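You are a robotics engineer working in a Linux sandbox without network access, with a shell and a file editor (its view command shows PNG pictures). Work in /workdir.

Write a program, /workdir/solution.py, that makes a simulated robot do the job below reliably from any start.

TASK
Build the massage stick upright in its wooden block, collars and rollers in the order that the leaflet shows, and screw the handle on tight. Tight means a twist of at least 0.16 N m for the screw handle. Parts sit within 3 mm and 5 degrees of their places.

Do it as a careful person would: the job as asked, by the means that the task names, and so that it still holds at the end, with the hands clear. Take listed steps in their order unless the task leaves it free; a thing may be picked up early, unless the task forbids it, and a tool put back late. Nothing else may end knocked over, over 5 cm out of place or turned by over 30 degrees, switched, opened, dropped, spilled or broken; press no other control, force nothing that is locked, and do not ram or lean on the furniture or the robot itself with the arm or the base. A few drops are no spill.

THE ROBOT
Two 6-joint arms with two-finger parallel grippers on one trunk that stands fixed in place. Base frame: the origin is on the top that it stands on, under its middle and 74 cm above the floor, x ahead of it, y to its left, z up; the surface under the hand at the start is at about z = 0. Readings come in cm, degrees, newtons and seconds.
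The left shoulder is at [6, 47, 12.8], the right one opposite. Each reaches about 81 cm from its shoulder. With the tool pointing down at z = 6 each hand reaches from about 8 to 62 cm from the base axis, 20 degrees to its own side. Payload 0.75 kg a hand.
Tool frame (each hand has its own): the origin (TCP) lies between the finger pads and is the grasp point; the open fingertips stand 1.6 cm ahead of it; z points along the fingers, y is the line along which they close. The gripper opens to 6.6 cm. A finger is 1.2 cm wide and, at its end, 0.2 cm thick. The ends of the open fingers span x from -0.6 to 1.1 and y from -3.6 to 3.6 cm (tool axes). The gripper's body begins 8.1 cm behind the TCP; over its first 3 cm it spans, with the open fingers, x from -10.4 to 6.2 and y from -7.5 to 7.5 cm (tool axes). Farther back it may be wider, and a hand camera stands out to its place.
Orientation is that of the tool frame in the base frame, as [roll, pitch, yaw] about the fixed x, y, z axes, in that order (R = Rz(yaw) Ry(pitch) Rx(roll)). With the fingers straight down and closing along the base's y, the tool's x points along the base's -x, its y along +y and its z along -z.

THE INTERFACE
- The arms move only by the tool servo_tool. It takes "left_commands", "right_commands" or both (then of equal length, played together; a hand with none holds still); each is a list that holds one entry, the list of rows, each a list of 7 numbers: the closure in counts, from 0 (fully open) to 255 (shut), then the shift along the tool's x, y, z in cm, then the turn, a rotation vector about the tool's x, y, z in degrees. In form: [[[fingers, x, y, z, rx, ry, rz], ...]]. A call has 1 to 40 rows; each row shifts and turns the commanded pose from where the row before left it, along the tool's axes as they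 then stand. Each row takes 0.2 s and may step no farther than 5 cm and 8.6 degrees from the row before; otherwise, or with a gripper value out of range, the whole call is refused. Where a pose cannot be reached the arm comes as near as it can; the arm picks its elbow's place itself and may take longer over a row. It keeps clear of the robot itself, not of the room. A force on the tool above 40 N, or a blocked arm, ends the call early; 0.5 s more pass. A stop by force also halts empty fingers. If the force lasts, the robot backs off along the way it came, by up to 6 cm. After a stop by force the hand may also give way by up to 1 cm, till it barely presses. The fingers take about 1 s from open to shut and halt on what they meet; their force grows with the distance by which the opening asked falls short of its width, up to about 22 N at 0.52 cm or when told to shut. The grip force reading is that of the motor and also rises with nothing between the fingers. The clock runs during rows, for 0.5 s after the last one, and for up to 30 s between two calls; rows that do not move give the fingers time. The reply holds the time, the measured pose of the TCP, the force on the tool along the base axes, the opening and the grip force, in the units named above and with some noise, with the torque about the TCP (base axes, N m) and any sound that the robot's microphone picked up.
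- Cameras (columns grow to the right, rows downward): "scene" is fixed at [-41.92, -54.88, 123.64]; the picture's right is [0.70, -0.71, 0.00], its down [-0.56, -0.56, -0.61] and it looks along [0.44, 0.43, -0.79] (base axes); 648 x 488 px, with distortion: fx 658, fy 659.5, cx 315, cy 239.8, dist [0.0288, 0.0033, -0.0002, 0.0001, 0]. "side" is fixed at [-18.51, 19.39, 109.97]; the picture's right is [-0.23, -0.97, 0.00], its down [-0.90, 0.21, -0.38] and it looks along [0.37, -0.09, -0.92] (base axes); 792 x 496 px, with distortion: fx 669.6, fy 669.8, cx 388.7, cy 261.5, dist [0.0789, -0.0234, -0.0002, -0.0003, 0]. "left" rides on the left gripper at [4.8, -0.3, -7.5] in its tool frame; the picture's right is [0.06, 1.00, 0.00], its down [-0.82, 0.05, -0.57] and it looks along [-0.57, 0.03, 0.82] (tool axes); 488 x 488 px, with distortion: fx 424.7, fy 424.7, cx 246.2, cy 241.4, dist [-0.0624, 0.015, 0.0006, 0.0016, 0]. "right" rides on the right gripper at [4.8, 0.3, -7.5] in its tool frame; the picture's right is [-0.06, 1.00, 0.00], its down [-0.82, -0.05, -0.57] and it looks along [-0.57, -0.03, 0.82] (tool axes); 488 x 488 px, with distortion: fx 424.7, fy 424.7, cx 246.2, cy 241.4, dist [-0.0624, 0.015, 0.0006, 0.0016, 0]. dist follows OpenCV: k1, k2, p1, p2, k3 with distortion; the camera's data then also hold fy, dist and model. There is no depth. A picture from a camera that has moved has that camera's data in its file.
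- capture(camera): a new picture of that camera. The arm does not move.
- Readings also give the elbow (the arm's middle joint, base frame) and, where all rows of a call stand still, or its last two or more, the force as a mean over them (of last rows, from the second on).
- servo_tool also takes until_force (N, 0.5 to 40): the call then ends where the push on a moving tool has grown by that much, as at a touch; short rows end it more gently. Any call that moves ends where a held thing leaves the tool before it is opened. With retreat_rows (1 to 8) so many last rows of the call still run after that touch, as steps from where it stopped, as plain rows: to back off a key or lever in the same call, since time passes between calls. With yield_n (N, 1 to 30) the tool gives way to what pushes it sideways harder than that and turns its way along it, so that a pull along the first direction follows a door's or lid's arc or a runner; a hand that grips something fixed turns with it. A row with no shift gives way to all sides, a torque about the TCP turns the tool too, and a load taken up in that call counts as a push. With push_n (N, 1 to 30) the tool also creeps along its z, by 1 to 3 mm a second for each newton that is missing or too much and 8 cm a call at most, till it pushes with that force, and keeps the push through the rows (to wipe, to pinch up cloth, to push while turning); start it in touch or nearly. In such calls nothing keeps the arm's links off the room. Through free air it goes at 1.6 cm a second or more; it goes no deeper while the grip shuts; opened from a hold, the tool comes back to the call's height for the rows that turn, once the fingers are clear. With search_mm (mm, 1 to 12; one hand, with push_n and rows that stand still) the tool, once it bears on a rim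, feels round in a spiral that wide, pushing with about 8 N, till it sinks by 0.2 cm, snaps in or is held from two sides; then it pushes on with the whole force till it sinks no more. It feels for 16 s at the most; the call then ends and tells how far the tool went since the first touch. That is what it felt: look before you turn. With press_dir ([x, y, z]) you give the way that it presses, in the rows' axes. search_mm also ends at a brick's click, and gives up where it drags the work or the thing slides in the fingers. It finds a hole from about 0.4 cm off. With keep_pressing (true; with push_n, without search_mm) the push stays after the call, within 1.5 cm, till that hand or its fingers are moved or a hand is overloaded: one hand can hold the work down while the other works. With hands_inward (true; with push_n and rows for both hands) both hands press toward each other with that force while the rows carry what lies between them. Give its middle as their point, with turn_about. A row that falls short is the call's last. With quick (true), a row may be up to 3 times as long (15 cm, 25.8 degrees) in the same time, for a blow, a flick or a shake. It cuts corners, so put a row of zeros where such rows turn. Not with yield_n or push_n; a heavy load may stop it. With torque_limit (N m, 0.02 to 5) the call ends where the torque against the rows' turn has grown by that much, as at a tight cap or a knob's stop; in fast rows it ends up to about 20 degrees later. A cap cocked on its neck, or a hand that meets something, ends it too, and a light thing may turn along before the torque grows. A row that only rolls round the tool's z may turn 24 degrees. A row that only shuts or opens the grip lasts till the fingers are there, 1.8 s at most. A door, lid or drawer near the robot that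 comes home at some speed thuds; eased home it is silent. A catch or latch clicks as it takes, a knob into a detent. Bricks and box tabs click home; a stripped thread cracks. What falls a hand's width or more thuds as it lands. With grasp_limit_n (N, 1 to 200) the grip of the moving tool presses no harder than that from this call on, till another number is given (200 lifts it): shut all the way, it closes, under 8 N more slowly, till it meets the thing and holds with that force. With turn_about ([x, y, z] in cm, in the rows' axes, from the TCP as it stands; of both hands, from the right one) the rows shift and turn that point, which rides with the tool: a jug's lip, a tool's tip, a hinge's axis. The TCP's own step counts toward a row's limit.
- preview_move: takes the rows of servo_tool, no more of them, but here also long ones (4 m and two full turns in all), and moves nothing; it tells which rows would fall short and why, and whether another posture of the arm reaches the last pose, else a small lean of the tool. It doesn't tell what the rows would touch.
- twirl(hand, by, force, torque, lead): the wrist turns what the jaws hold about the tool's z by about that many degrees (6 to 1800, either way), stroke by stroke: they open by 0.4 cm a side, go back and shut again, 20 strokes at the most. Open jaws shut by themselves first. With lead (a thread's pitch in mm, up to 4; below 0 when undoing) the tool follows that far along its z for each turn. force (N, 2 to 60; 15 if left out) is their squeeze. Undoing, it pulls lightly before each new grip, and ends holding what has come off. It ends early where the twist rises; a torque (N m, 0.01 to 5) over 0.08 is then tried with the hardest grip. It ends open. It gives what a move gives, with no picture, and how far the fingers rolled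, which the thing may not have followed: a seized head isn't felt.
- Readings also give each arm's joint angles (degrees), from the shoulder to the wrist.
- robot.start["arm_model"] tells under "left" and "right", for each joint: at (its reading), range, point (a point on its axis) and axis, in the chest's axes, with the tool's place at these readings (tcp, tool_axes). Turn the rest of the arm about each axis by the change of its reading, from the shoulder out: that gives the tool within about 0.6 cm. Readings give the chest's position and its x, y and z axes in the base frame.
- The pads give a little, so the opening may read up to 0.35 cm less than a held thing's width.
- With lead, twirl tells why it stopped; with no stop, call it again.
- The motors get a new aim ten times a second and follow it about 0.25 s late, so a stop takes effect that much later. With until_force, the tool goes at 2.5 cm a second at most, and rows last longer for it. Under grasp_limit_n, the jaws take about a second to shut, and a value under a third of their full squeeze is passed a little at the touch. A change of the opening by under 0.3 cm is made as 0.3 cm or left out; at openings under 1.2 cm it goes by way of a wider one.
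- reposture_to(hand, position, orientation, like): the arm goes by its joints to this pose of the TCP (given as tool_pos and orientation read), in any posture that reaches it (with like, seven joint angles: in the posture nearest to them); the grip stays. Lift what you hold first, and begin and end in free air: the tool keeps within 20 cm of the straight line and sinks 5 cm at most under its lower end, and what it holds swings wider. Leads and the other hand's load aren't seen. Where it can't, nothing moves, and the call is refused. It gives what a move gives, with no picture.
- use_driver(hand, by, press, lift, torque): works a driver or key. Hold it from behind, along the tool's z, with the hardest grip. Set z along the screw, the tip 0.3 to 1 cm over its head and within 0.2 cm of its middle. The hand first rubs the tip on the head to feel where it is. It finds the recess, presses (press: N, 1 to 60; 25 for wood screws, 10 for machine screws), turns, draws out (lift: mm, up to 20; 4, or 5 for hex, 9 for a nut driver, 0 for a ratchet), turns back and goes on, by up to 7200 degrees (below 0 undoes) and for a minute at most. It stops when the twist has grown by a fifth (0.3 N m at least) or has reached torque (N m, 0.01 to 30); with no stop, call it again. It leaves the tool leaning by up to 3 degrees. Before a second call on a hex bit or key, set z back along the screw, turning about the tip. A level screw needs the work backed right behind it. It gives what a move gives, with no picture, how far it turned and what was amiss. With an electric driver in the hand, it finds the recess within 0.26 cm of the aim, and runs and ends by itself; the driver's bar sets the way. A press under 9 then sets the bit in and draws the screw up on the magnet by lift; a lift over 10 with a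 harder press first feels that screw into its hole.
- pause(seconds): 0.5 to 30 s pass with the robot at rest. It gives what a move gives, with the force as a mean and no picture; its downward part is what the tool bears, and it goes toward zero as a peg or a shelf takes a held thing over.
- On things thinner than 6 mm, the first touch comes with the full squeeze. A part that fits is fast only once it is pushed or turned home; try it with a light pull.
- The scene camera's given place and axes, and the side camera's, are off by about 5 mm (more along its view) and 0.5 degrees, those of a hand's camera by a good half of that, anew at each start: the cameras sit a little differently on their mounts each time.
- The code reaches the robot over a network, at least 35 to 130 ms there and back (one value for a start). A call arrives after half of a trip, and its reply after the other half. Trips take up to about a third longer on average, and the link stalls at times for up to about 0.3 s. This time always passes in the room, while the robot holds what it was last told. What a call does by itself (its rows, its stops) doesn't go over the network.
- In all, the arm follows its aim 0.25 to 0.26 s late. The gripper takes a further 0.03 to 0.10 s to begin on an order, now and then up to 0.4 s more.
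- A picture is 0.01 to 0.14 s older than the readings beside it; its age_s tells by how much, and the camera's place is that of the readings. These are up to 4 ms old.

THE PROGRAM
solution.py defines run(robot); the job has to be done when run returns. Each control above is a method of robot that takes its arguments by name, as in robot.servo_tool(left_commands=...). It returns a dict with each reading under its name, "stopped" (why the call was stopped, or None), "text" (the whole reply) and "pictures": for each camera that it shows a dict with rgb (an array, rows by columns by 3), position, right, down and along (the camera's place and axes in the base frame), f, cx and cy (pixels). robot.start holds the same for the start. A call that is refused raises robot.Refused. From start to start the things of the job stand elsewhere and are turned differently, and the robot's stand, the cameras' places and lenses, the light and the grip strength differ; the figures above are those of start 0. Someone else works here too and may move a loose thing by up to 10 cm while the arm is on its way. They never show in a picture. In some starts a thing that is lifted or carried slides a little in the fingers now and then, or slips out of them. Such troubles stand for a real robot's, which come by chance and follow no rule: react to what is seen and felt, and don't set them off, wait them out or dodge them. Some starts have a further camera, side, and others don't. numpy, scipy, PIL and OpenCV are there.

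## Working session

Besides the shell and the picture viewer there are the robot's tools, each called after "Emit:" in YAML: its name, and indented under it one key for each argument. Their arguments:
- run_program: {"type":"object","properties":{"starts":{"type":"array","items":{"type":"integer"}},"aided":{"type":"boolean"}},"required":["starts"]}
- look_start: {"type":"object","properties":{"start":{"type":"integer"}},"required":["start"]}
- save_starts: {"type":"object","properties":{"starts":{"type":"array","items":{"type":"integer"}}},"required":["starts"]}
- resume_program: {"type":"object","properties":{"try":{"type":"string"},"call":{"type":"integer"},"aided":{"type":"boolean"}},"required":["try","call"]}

Start 0 reads:
time_s: 0.0
left_tool_pos: [39.66, 46.96, 28.01]
left_orientation: [179.8, -0.7, 179.7]
left_force: [0.6, 0.7, 0.4]
left_wrist_torque: [0.0, 0.0, 0.05]
left_grip_width: 6.6
left_grasp_force: 0.0
left_joint angles: [0.2, -3.1, 0.0, 83.7, -0.2, 100.2, -0.2]
left_elbow: [10.31, 47.0, 43.11]
right_tool_pos: [26.92, -38.84, 28.58]
right_orientation: [-179.7, -0.6, -179.9]
right_force: [-0.3, 0.5, 0.0]
right_wrist_torque: [0.03, 0.03, -0.01]
right_grip_width: 6.6
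right_grasp_force: 0.1
right_joint angles: [21.3, -23.9, 0.0, 102.5, 0.0, 102.1, 21.2]
right_elbow: [-0.31, -49.41, 42.62]
chest position: [-0.0, -0.01, 12.79]
chest axes: [[1.0, -0.0004, 0.0], [0.0004, 1.0, 0.0], [0.0, 0.0, 1.0]]
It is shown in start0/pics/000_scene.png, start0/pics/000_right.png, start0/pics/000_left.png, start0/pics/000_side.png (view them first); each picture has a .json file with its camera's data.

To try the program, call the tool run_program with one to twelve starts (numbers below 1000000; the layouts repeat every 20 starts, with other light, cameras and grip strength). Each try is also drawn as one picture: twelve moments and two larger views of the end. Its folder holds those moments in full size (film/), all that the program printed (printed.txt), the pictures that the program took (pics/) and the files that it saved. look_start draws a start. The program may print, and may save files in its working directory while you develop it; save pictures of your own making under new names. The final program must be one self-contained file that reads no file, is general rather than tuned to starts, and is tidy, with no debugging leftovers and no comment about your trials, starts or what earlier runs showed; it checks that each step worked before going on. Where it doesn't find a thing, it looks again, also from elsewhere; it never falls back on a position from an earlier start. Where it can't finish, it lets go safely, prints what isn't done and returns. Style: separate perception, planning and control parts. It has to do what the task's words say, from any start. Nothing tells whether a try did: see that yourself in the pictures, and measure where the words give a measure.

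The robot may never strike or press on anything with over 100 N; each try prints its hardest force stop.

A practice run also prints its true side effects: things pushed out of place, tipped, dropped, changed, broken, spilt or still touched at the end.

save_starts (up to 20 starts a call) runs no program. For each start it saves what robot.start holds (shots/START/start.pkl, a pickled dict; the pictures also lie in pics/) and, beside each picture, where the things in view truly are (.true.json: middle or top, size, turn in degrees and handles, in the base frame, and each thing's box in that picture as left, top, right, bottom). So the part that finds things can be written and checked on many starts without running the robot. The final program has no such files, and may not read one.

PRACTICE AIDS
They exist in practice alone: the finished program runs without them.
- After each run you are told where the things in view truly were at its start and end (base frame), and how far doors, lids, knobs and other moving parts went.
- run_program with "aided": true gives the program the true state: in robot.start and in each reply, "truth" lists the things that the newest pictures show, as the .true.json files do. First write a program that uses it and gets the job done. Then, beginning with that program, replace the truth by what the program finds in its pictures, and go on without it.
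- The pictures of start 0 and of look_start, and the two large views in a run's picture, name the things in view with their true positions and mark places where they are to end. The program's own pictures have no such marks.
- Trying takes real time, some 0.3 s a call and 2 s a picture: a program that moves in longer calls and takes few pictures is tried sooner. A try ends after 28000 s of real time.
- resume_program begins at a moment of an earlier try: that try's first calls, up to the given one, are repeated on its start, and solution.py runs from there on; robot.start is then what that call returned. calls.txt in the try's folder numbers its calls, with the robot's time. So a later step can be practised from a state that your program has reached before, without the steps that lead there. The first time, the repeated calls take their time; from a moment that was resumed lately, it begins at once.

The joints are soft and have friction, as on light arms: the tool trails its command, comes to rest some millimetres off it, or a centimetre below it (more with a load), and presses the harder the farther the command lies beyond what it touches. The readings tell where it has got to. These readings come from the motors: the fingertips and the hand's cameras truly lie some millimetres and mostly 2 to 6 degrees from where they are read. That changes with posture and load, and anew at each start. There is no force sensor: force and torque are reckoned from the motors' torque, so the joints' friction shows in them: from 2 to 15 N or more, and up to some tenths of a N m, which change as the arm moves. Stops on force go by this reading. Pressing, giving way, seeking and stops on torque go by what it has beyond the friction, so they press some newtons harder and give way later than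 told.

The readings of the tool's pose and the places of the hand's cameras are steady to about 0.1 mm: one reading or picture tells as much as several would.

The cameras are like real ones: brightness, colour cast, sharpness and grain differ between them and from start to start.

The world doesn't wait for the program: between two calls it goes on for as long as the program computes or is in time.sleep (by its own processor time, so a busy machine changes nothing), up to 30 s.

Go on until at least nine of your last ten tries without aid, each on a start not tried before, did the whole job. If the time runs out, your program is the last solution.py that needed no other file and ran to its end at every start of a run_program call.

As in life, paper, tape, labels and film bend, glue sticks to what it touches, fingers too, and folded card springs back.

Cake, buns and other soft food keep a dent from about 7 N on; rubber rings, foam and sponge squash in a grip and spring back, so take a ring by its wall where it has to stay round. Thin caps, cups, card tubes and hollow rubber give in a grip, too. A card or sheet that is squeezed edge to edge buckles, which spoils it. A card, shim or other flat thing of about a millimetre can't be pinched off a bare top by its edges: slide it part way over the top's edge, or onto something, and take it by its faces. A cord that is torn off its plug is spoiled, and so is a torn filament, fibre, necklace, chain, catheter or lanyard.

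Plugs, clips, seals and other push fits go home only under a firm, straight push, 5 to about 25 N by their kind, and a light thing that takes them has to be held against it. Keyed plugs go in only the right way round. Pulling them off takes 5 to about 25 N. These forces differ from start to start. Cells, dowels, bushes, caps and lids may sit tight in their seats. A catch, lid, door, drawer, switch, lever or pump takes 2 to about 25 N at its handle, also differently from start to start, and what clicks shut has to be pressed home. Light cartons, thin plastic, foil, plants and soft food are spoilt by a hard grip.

```bash
cd /workdir; ls -laR . | head -60; nproc; free -g; python3 -c "import cv2, numpy, scipy, sys; print(cv2.__version__, numpy.__version__, scipy.__version__, sys.version)"
```

```text
.:
total 16
drwxr-xr-x  4 agent agent 4096 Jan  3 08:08 .
drwxr-xr-x 22 root  root  4096 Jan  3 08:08 ..
drwxr-xr-x  2 agent agent 4096 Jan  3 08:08 pics
drwxr-xr-x  3 agent agent 4096 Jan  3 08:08 start0

./pics:
total 8
drwxr-xr-x 2 agent agent 4096 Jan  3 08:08 .
drwxr-xr-x 4 agent agent 4096 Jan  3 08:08 ..

./start0:
total 12
drwxr-xr-x 3 agent agent 4096 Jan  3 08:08 .
drwxr-xr-x 4 agent agent 4096 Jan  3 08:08 ..
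drwxr-xr-x 2 agent agent 4096 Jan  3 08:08 pics

./start0/pics:
total 1556
drwxr-xr-x 2 agent agent   4096 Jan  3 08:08 .
drwxr-xr-x 3 agent agent   4096 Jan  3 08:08 ..
-rw-r--r-- 1 agent agent    271 Jan  1  1970 000_left.json
-rw-r--r-- 1 agent agent 329372 Jan  1  1970 000_left.png
-rw-r--r-- 1 agent agent    274 Jan  1  1970 000_right.json
-rw-r--r-- 1 agent agent 319622 Jan  1  1970 000_right.png
-rw-r--r-- 1 agent agent    276 Jan  1  1970 000_scene.json
-rw-r--r-- 1 agent agent 466383 Jan  1  1970 000_scene.png
-rw-r--r-- 1 agent agent    274 Jan  1  1970 000_side.json
-rw-r--r-- 1 agent agent 444704 Jan  1  1970 000_side.png
2
               total        used        free      shared  buff/cache   available
Mem:               3           0           3           0           0           3
Swap:              0           0           0
4.12.0 2.3.5 1.16.1 3.13.15 (main, Aug  5 2026, 12:25:43) [GCC 15.3.0]
```

View /workdir/start0/pics/000_scene.png

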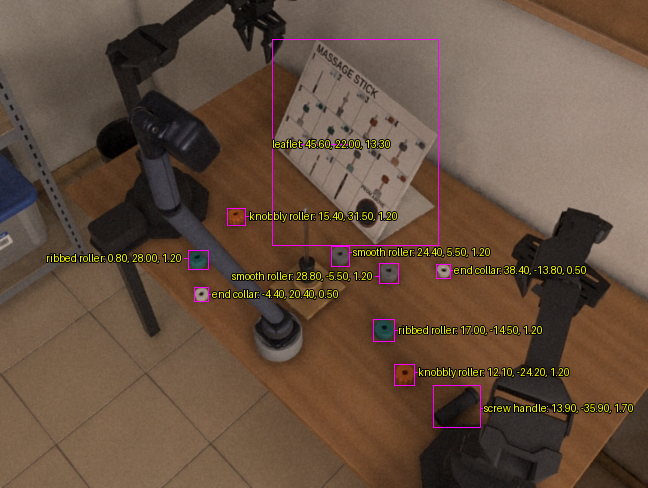

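View /workdir/start0/pics/000_right.png

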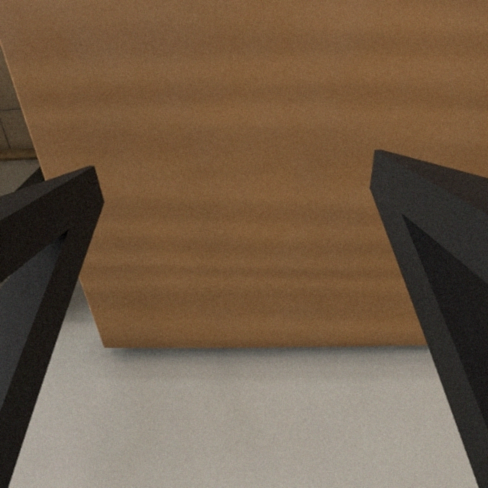

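View /workdir/start0/pics/000_left.png

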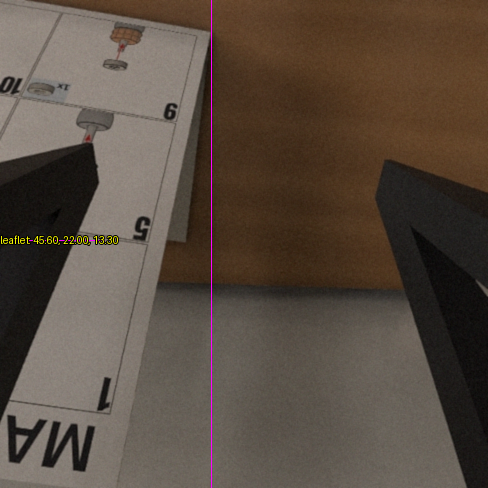

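View /workdir/start0/pics/000_side.png

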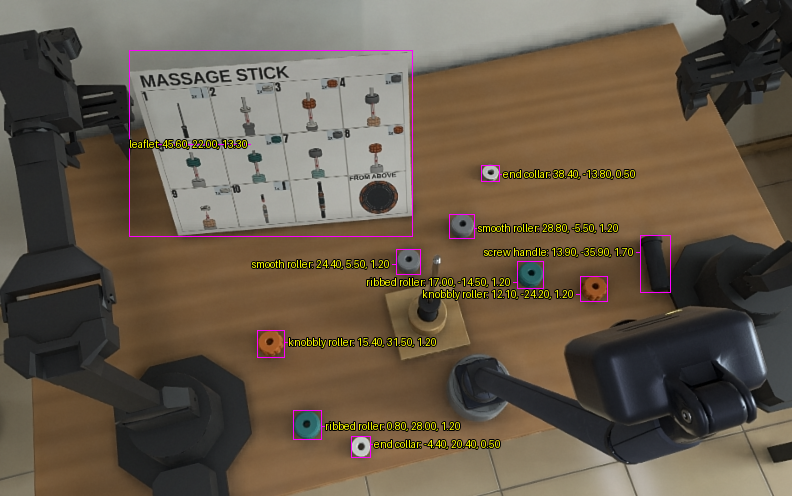

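Emit:
save_starts:
  starts: [0,1,2,3,4,5,6,7,8,9,10,11,12,13,14,15,16,17,18,19]

```text
shots/0: start.pkl, pics/000_scene.true.json, pics/000_right.true.json, pics/000_left.true.json, pics/000_side.true.json
shots/1: start.pkl, pics/000_scene.true.json, pics/000_right.true.json, pics/000_left.true.json, pics/000_side.true.json
shots/2: start.pkl, pics/000_scene.true.json, pics/000_right.true.json, pics/000_left.true.json, pics/000_side.true.json
shots/3: start.pkl, pics/000_scene.true.json, pics/000_right.true.json, pics/000_left.true.json, pics/000_side.true.json
shots/4: start.pkl, pics/000_scene.true.json, pics/000_right.true.json, pics/000_left.true.json, pics/000_side.true.json
shots/5: start.pkl, pics/000_scene.true.json, pics/000_right.true.json, pics/000_left.true.json, pics/000_side.true.json
shots/6: start.pkl, pics/000_scene.true.json, pics/000_right.true.json, pics/000_left.true.json, pics/000_side.true.json
shots/7: start.pkl, pics/000_scene.true.json, pics/000_right.true.json, pics/000_left.true.json, pics/000_side.true.json
shots/8: start.pkl, pics/000_scene.true.json, pics/000_right.true.json, pics/000_left.true.json, pics/000_side.true.json
shots/9: start.pkl, pics/000_scene.true.json, pics/000_right.true.json, pics/000_left.true.json, pics/000_side.true.json
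shots/10: start.pkl, pics/000_scene.true.json, pics/000_right.true.json, pics/000_left.true.json, pics/000_side.true.json
shots/11: start.pkl, pics/000_scene.true.json, pics/000_right.true.json, pics/000_left.true.json, pics/000_side.true.json
shots/12: start.pkl, pics/000_scene.true.json, pics/000_right.true.json, pics/000_left.true.json, pics/000_side.true.json
shots/13: start.pkl, pics/000_scene.true.json, pics/000_right.true.json, pics/000_left.true.json, pics/000_side.true.json
shots/14: start.pkl, pics/000_scene.true.json, pics/000_right.true.json, pics/000_left.true.json, pics/000_side.true.json
shots/15: start.pkl, pics/000_scene.true.json, pics/000_right.true.json, pics/000_left.true.json, pics/000_side.true.json
shots/16: start.pkl, pics/000_scene.true.json, pics/000_right.true.json, pics/000_left.true.json, pics/000_side.true.json
shots/17: start.pkl, pics/000_scene.true.json, pics/000_right.true.json, pics/000_left.true.json, pics/000_side.true.json
shots/18: start.pkl, pics/000_scene.true.json, pics/000_right.true.json, pics/000_left.true.json, pics/000_side.true.json
shots/19: start.pkl, pics/000_scene.true.json, pics/000_right.true.json, pics/000_left.true.json, pics/000_side.true.json
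```

```bash
cd /workdir; cat start0/pics/*.json; ls -R shots | head -40
```

```text
{"position": [34.95, 46.74, 35.65], "right": [-0.0537, 0.9985, 0.0057], "down": [0.8237, 0.0412, 0.5655], "along": [0.5644, 0.035, -0.8247], "f": 424.7, "cx": 246.2, "cy": 241.4, "fy": 424.7, "dist": [-0.0624, 0.015, 0.0006, 0.0016, 0], "model": "radial", "age_s": 0.028}{"position": [22.2, -38.48, 36.12], "right": [0.0587, 0.9983, -0.0054], "down": [0.8225, -0.0452, 0.5669], "along": [0.5658, -0.0378, -0.8237], "f": 424.7, "cx": 246.2, "cy": 241.4, "fy": 424.7, "dist": [-0.0624, 0.015, 0.0006, 0.0016, 0], "model": "radial", "age_s": 0.052}{"position": [-41.92, -54.88, 123.64], "right": [0.7037, -0.7105, 0.0], "down": [-0.5613, -0.5558, -0.6132], "along": [0.4357, 0.4315, -0.7899], "f": 658.0, "cx": 315.0, "cy": 239.8, "fy": 659.5, "dist": [0.0288, 0.0033, -0.0002, 0.0001, 0], "model": "radial", "age_s": 0.073}{"position": [-18.51, 19.39, 109.97], "right": [-0.2326, -0.9726, 0.0], "down": [-0.8986, 0.2149, -0.3825], "along": [0.372, -0.089, -0.924], "f": 669.6, "cx": 388.7, "cy": 261.5, "fy": 669.8, "dist": [0.0789, -0.0234, -0.0002, -0.0003, 0], "model": "radial", "age_s": 0.07}shots:
0
1
10
11
12
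13
14
15
16
17
18
19
2
3
4
5
6
7
8
9

shots/0:
pics
start.pkl

shots/0/pics:
000_left.json
000_left.png
000_left.true.json
000_right.json
000_right.png
000_right.true.json
000_scene.json
000_scene.png
000_scene.true.json
000_side.json
000_side.png
000_side.true.json
```

```bash
cd /workdir; cat shots/0/pics/000_scene.true.json; echo; cat shots/0/pics/000_side.true.json; echo; python3 -c "
import pickle, numpy as np
s=pickle.load(open('shots/0/start.pkl','rb'))
for k,v in s.items():
    if k=='pictures':
        for c,p in v.items():
            print(c,{a:(b.shape if hasattr(b,'shape') and a=='rgb' else b) for a,b in p.items()})
    else: print(k,repr(v))
"
```

```text
{"time_s": 0.0, "things": [{"name": "end collar", "centre": [38.4, -13.8, 0.5], "size": [3.0, 3.0, 1.0], "yaw": 105.0, "tilt": 0, "foot_top_z": [0.0, 1.0], "box": [436, 264, 450, 278]}, {"name": "knobbly roller", "centre": [15.4, 31.5, 1.2], "size": [4.1, 4.1, 2.4], "yaw": 176.0, "tilt": 0, "foot_top_z": [0.0, 2.4], "box": [227, 208, 245, 225]}, {"name": "smooth roller", "centre": [28.8, -5.5, 1.2], "size": [4.1, 4.1, 2.4], "yaw": 106.0, "tilt": 0, "foot_top_z": [0.0, 2.4], "box": [379, 263, 398, 283]}, {"name": "ribbed roller", "centre": [0.8, 28.0, 1.2], "size": [4.1, 4.1, 2.4], "yaw": 111.0, "tilt": 0, "foot_top_z": [0.0, 2.4], "box": [188, 250, 208, 269]}, {"name": "ribbed roller", "centre": [17.0, -14.5, 1.2], "size": [4.1, 4.1, 2.4], "yaw": 128.0, "tilt": 0, "foot_top_z": [0.0, 2.4], "box": [373, 319, 394, 341]}, {"name": "smooth roller", "centre": [24.4, 5.5, 1.2], "size": [4.1, 4.1, 2.4], "yaw": 12.0, "tilt": 0, "foot_top_z": [0.0, 2.4], "box": [331, 246, 349, 266]}, {"name": "knobbly roller", "centre": [12.1, -24.2, 1.2], "size": [4.1, 4.1, 2.4], "yaw": 117.0, "tilt": 0, "foot_top_z": [0.0, 2.4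], "box": [394, 364, 414, 385]}, {"name": "end collar", "centre": [-4.4, 20.4, 0.5], "size": [3.0, 3.0, 1.0], "yaw": -7.0, "tilt": 0, "foot_top_z": [0.0, 1.0], "box": [194, 287, 208, 301]}, {"name": "screw handle", "centre": [13.9, -35.9, 1.7], "size": [3.6, 3.6, 9.4], "yaw": 169.0, "tilt": 92, "foot_top_z": [-0.3, 3.6], "box": [433, 385, 480, 427]}, {"name": "leaflet", "centre": [45.6, 22.0, 13.3], "size": [42.0, 19.3, 26.5], "yaw": -98.0, "tilt": 0, "foot_top_z": [0.0, 26.5], "box": [272, 39, 438, 245]}]}
{"time_s": 0.0, "things": [{"name": "end collar", "centre": [38.4, -13.8, 0.5], "size": [3.0, 3.0, 1.0], "yaw": 105.0, "tilt": 0, "foot_top_z": [0.0, 1.0], "box": [481, 165, 499, 181]}, {"name": "knobbly roller", "centre": [15.4, 31.5, 1.2], "size": [4.1, 4.1, 2.4], "yaw": 176.0, "tilt": 0, "foot_top_z": [0.0, 2.4], "box": [257, 330, 284, 357]}, {"name": "smooth roller", "centre": [28.8, -5.5, 1.2], "size": [4.1, 4.1, 2.4], "yaw": 106.0, "tilt": 0, "foot_top_z": [0.0, 2.4], "box": [449, 214, 474, 238]}, {"name": "ribbed roller", "centre": [0.8, 28.0, 1.2], "size": [4.1, 4.1, 2.4], "yaw": 111.0, "tilt": 0, "foot_top_z": [0.0, 2.4], "box": [293, 410, 321, 439]}, {"name": "ribbed roller", "centre": [17.0, -14.5, 1.2], "size": [4.1, 4.1, 2.4], "yaw": 128.0, "tilt": 0, "foot_top_z": [0.0, 2.4], "box": [517, 261, 543, 288]}, {"name": "smooth roller", "centre": [24.4, 5.5, 1.2], "size": [4.1, 4.1, 2.4], "yaw": 12.0, "tilt": 0, "foot_top_z": [0.0, 2.4], "box": [396, 249, 420, 274]}, {"name": "knobbly roller", "centre": [12.1, -24.2, 1.2], "size": [4.1, 4.1, 2.4], "yaw": 117.0, "tilt": 0, "foot_top_z": [0.0, 2.4], "box": [580, 276, 607, 301]}, {"name": "end collar", "centre": [-4.4, 20.4, 0.5], "size": [3.0, 3.0, 1.0], "yaw": -7.0, "tilt": 0, "foot_top_z": [0.0, 1.0], "box": [351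, 436, 370, 457]}, {"name": "screw handle", "centre": [13.9, -35.9, 1.7], "size": [3.6, 3.6, 9.4], "yaw": 169.0, "tilt": 92, "foot_top_z": [-0.3, 3.6], "box": [640, 235, 670, 292]}, {"name": "leaflet", "centre": [45.6, 22.0, 13.3], "size": [42.0, 19.3, 26.5], "yaw": -98.0, "tilt": 0, "foot_top_z": [0.0, 26.5], "box": [129, 50, 412, 236]}]}
stopped None
text 'time_s: 0.0\nleft_tool_pos: [39.66, 46.96, 28.01]\nleft_orientation: [179.8, -0.7, 179.7]\nleft_force: [0.6, 0.7, 0.4]\nleft_wrist_torque: [0.0, 0.0, 0.05]\nleft_grip_width: 6.6\nleft_grasp_force: 0.0\nleft_joint angles: [0.2, -3.1, 0.0, 83.7, -0.2, 100.2, -0.2]\nleft_elbow: [10.31, 47.0, 43.11]\nright_tool_pos: [26.92, -38.84, 28.58]\nright_orientation: [-179.7, -0.6, -179.9]\nright_force: [-0.3, 0.5, 0.0]\nright_wrist_torque: [0.03, 0.03, -0.01]\nright_grip_width: 6.6\nright_grasp_force: 0.1\nright_joint angles: [21.3, -23.9, 0.0, 102.5, 0.0, 102.1, 21.2]\nright_elbow: [-0.31, -49.41, 42.62]\nchest position: [-0.0, -0.01, 12.79]\nchest axes: [[1.0, -0.0004, 0.0], [0.0004, 1.0, 0.0], [0.0, 0.0, 1.0]]'
time_s 0.0
left_tool_pos [39.66, 46.96, 28.01]
left_orientation [179.8, -0.7, 179.7]
left_force [0.6, 0.7, 0.4]
left_wrist_torque [0.0, 0.0, 0.05]
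left_grip_width 6.6
left_grasp_force 0.0
left_joint angles [0.2, -3.1, 0.0, 83.7, -0.2, 100.2, -0.2]
left_elbow [10.31, 47.0, 43.11]
right_tool_pos [26.92, -38.84, 28.58]
right_orientation [-179.7, -0.6, -179.9]
right_force [-0.3, 0.5, 0.0]
right_wrist_torque [0.03, 0.03, -0.01]
right_grip_width 6.6
right_grasp_force 0.1
right_joint angles [21.3, -23.9, 0.0, 102.5, 0.0, 102.1, 21.2]
right_elbow [-0.31, -49.41, 42.62]
chest position [-0.0, -0.01, 12.79]
chest axes [[1.0, -0.0004, 0.0], [0.0004, 1.0, 0.0], [0.0, 0.0, 1.0]]
scene {'position': array([-41.92, -54.88, 123.64]), 'right': array([ 0.7037, -0.7105,  0.    ]), 'down': array([-0.5613, -0.5558, -0.6132]), 'along': array([ 0.4357,  0.4315, -0.7899]), 'f': 658.0, 'cx': 315.0, 'cy': 239.8, 'fy': 659.5, 'dist': array([ 0.0288,  0.0033, -0.0002,  0.0001,  0.    ]), 'model': 'radial', 'age_s': 0.073, 'rgb': (488, 648, 3)}
right {'position': array([ 22.2 , -38.48,  36.12]), 'right': array([ 0.0587,  0.9983, -0.0054]), 'down': array([ 0.8225, -0.0452,  0.5669]), 'along': array([ 0.5658, -0.0378, -0.8237]), 'f': 424.7, 'cx': 246.2, 'cy': 241.4, 'fy': 424.7, 'dist': array([-0.0624,  0.015 ,  0.0006,  0.0016,  0.    ]), 'model': 'radial', 'age_s': 0.052, 'rgb': (488, 488, 3)}
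left {'position': array([34.95, 46.74, 35.65]), 'right': array([-0.0537,  0.9985,  0.0057]), 'down': array([0.8237, 0.0412, 0.5655]), 'along': array([ 0.5644,  0.035 , -0.8247]), 'f': 424.7, 'cx': 246.2, 'cy': 241.4, 'fy': 424.7, 'dist': array([-0.0624,  0.015 ,  0.0006,  0.0016,  0.    ]), 'model': 'radial', 'age_s': 0.028, 'rgb': (488, 488, 3)}
side {'position': array([-18.51,  19.39, 109.97]), 'right': array([-0.2326, -0.9726,  0.    ]), 'down': array([-0.8986,  0.2149, -0.3825]), 'along': array([ 0.372, -0.089, -0.924]), 'f': 669.6, 'cx': 388.7, 'cy': 261.5, 'fy': 669.8, 'dist': array([ 0.0789, -0.0234, -0.0002, -0.0003,  0.    ]), 'model': 'radial', 'age_s': 0.07, 'rgb': (496, 792, 3)}
arm_model {'left': {'at': [0.18, -3.12, 0.0, 83.72, -0.25, 100.2, -0.23], 'range': [[-175.0, 175.0], [-104.0, 70.0], [0.0, 0.0], [2.0, 178.0], [-175.0, 175.0], [-105.0, 126.0], [-175.0, 175.0]], 'point': [[6.0, 47.0, -4.8], [6.0, 47.0, 0.0], [6.0, 47.0, 0.0], [10.31, 46.99, 30.28], [30.04, 46.92, 33.55], [39.91, 46.89, 35.19], [39.76, 46.94, 24.71]], 'axis': [[0.0, 0.0, -1.0], [0.0032, 1.0, 0.0], [0.0, 0.0, 0.0], [0.0032, 1.0, 0.0], [-0.9865, 0.0031, -0.1634], [0.0025, 1.0, 0.0042], [0.0139, -0.0043, 0.9999]], 'slides': [False, False, False, False, False, False, False], 'tcp': [39.64, 46.98, 15.21], 'tool_axes': [[-0.9999, 0.0056, 0.0131], [0.0057, 1.0, 0.0042], [-0.0131, 0.0043, -0.9999]]}, 'right': {'at': [21.35, -23.87, 0.0, 102.5, -0.05, 102.1, 21.19], 'range': [[-175.0, 175.0], [-104.0, 70.0], [0.0, 0.0], [2.0, 178.0], [-175.0, 175.0], [-105.0, 126.0], [-175.0, 175.0]], 'point': [[6.0, -47.0, -4.8], [6.0, -47.0, 0.0], [6.0, -47.0, 0.0], [-0.23, -49.44, 29.85], [18.03, -42.3, 33.79], [27.16, -38.73, 35.76], [27.04, -38.79, 25.29]], 'axis': [[0.0, 0.0, 1.0], [-0.364, 0.9314, 0.0],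 [0.0, 0.0, 0.0], [-0.364, 0.9314, 0.0], [0.9131, 0.3569, 0.1972], [-0.3639, 0.9314, -0.0008], [-0.0116, -0.0054, -0.9999]], 'slides': [False, False, False, False, False, False, False], 'tcp': [26.94, -38.84, 15.79], 'tool_axes': [[-0.9999, -0.0017, 0.0108], [-0.0018, 1.0, -0.0054], [-0.0108, -0.0054, -0.9999]]}}
```

```bash
cd /workdir; mkdir -p tmp; python3 -c "
import cv2, numpy as np
for g in range(5):
    ims=[]
    for s in range(g*4,g*4+4):
        im=cv2.imread(f'shots/{s}/pics/000_side.png'); print(s,im.shape, cv2.imread(f'shots/{s}/pics/000_scene.png').shape, cv2.imread(f'shots/{s}/pics/000_left.png').shape)
        c=np.zeros((620,860,3),np.uint8); h,w=min(620,im.shape[0]),min(860,im.shape[1]); c[:h,:w]=im[:h,:w]; cv2.putText(c,str(s),(10,30),0,1,(0,255,255),2); ims.append(c)
    cv2.imwrite(f'tmp/side{g}.png',np.vstack([np.hstack(ims[:2]),np.hstack(ims[2:])]))
    ims=[]
    for s in range(g*4,g*4+4):
        im=cv2.imread(f'shots/{s}/pics/000_scene.png')
        c=np.zeros((620,860,3),np.uint8); h,w=min(620,im.shape[0]),min(860,im.shape[1]); c[:h,:w]=im[:h,:w]; cv2.putText(c,str(s),(10,30),0,1,(0,255,255),2); ims.append(c)
    cv2.imwrite(f'tmp/scene{g}.png',np.vstack([np.hstack(ims[:2]),np.hstack(ims[2:])]))
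"
```

```text
0 (496, 792, 3) (488, 648, 3) (488, 488, 3)
1 (496, 792, 3) (488, 648, 3) (488, 488, 3)
2 (496, 792, 3) (488, 648, 3) (488, 488, 3)
3 (496, 792, 3) (488, 648, 3) (488, 488, 3)
4 (496, 792, 3) (488, 648, 3) (488, 488, 3)
5 (496, 792, 3) (488, 648, 3) (488, 488, 3)
6 (496, 792, 3) (488, 648, 3) (488, 488, 3)
7 (496, 792, 3) (488, 648, 3) (488, 488, 3)
8 (496, 792, 3) (488, 648, 3) (488, 488, 3)
9 (496, 792, 3) (488, 648, 3) (488, 488, 3)
10 (496, 792, 3) (488, 648, 3) (488, 488, 3)
11 (496, 792, 3) (488, 648, 3) (488, 488, 3)
12 (496, 792, 3) (488, 648, 3) (488, 488, 3)
13 (496, 792, 3) (488, 648, 3) (488, 488, 3)
14 (496, 792, 3) (488, 648, 3) (488, 488, 3)
15 (496, 792, 3) (488, 648, 3) (488, 488, 3)
16 (496, 792, 3) (488, 648, 3) (488, 488, 3)
17 (496, 792, 3) (488, 648, 3) (488, 488, 3)
18 (496, 792, 3) (488, 648, 3) (488, 488, 3)
19 (496, 792, 3) (488, 648, 3) (488, 488, 3)
```

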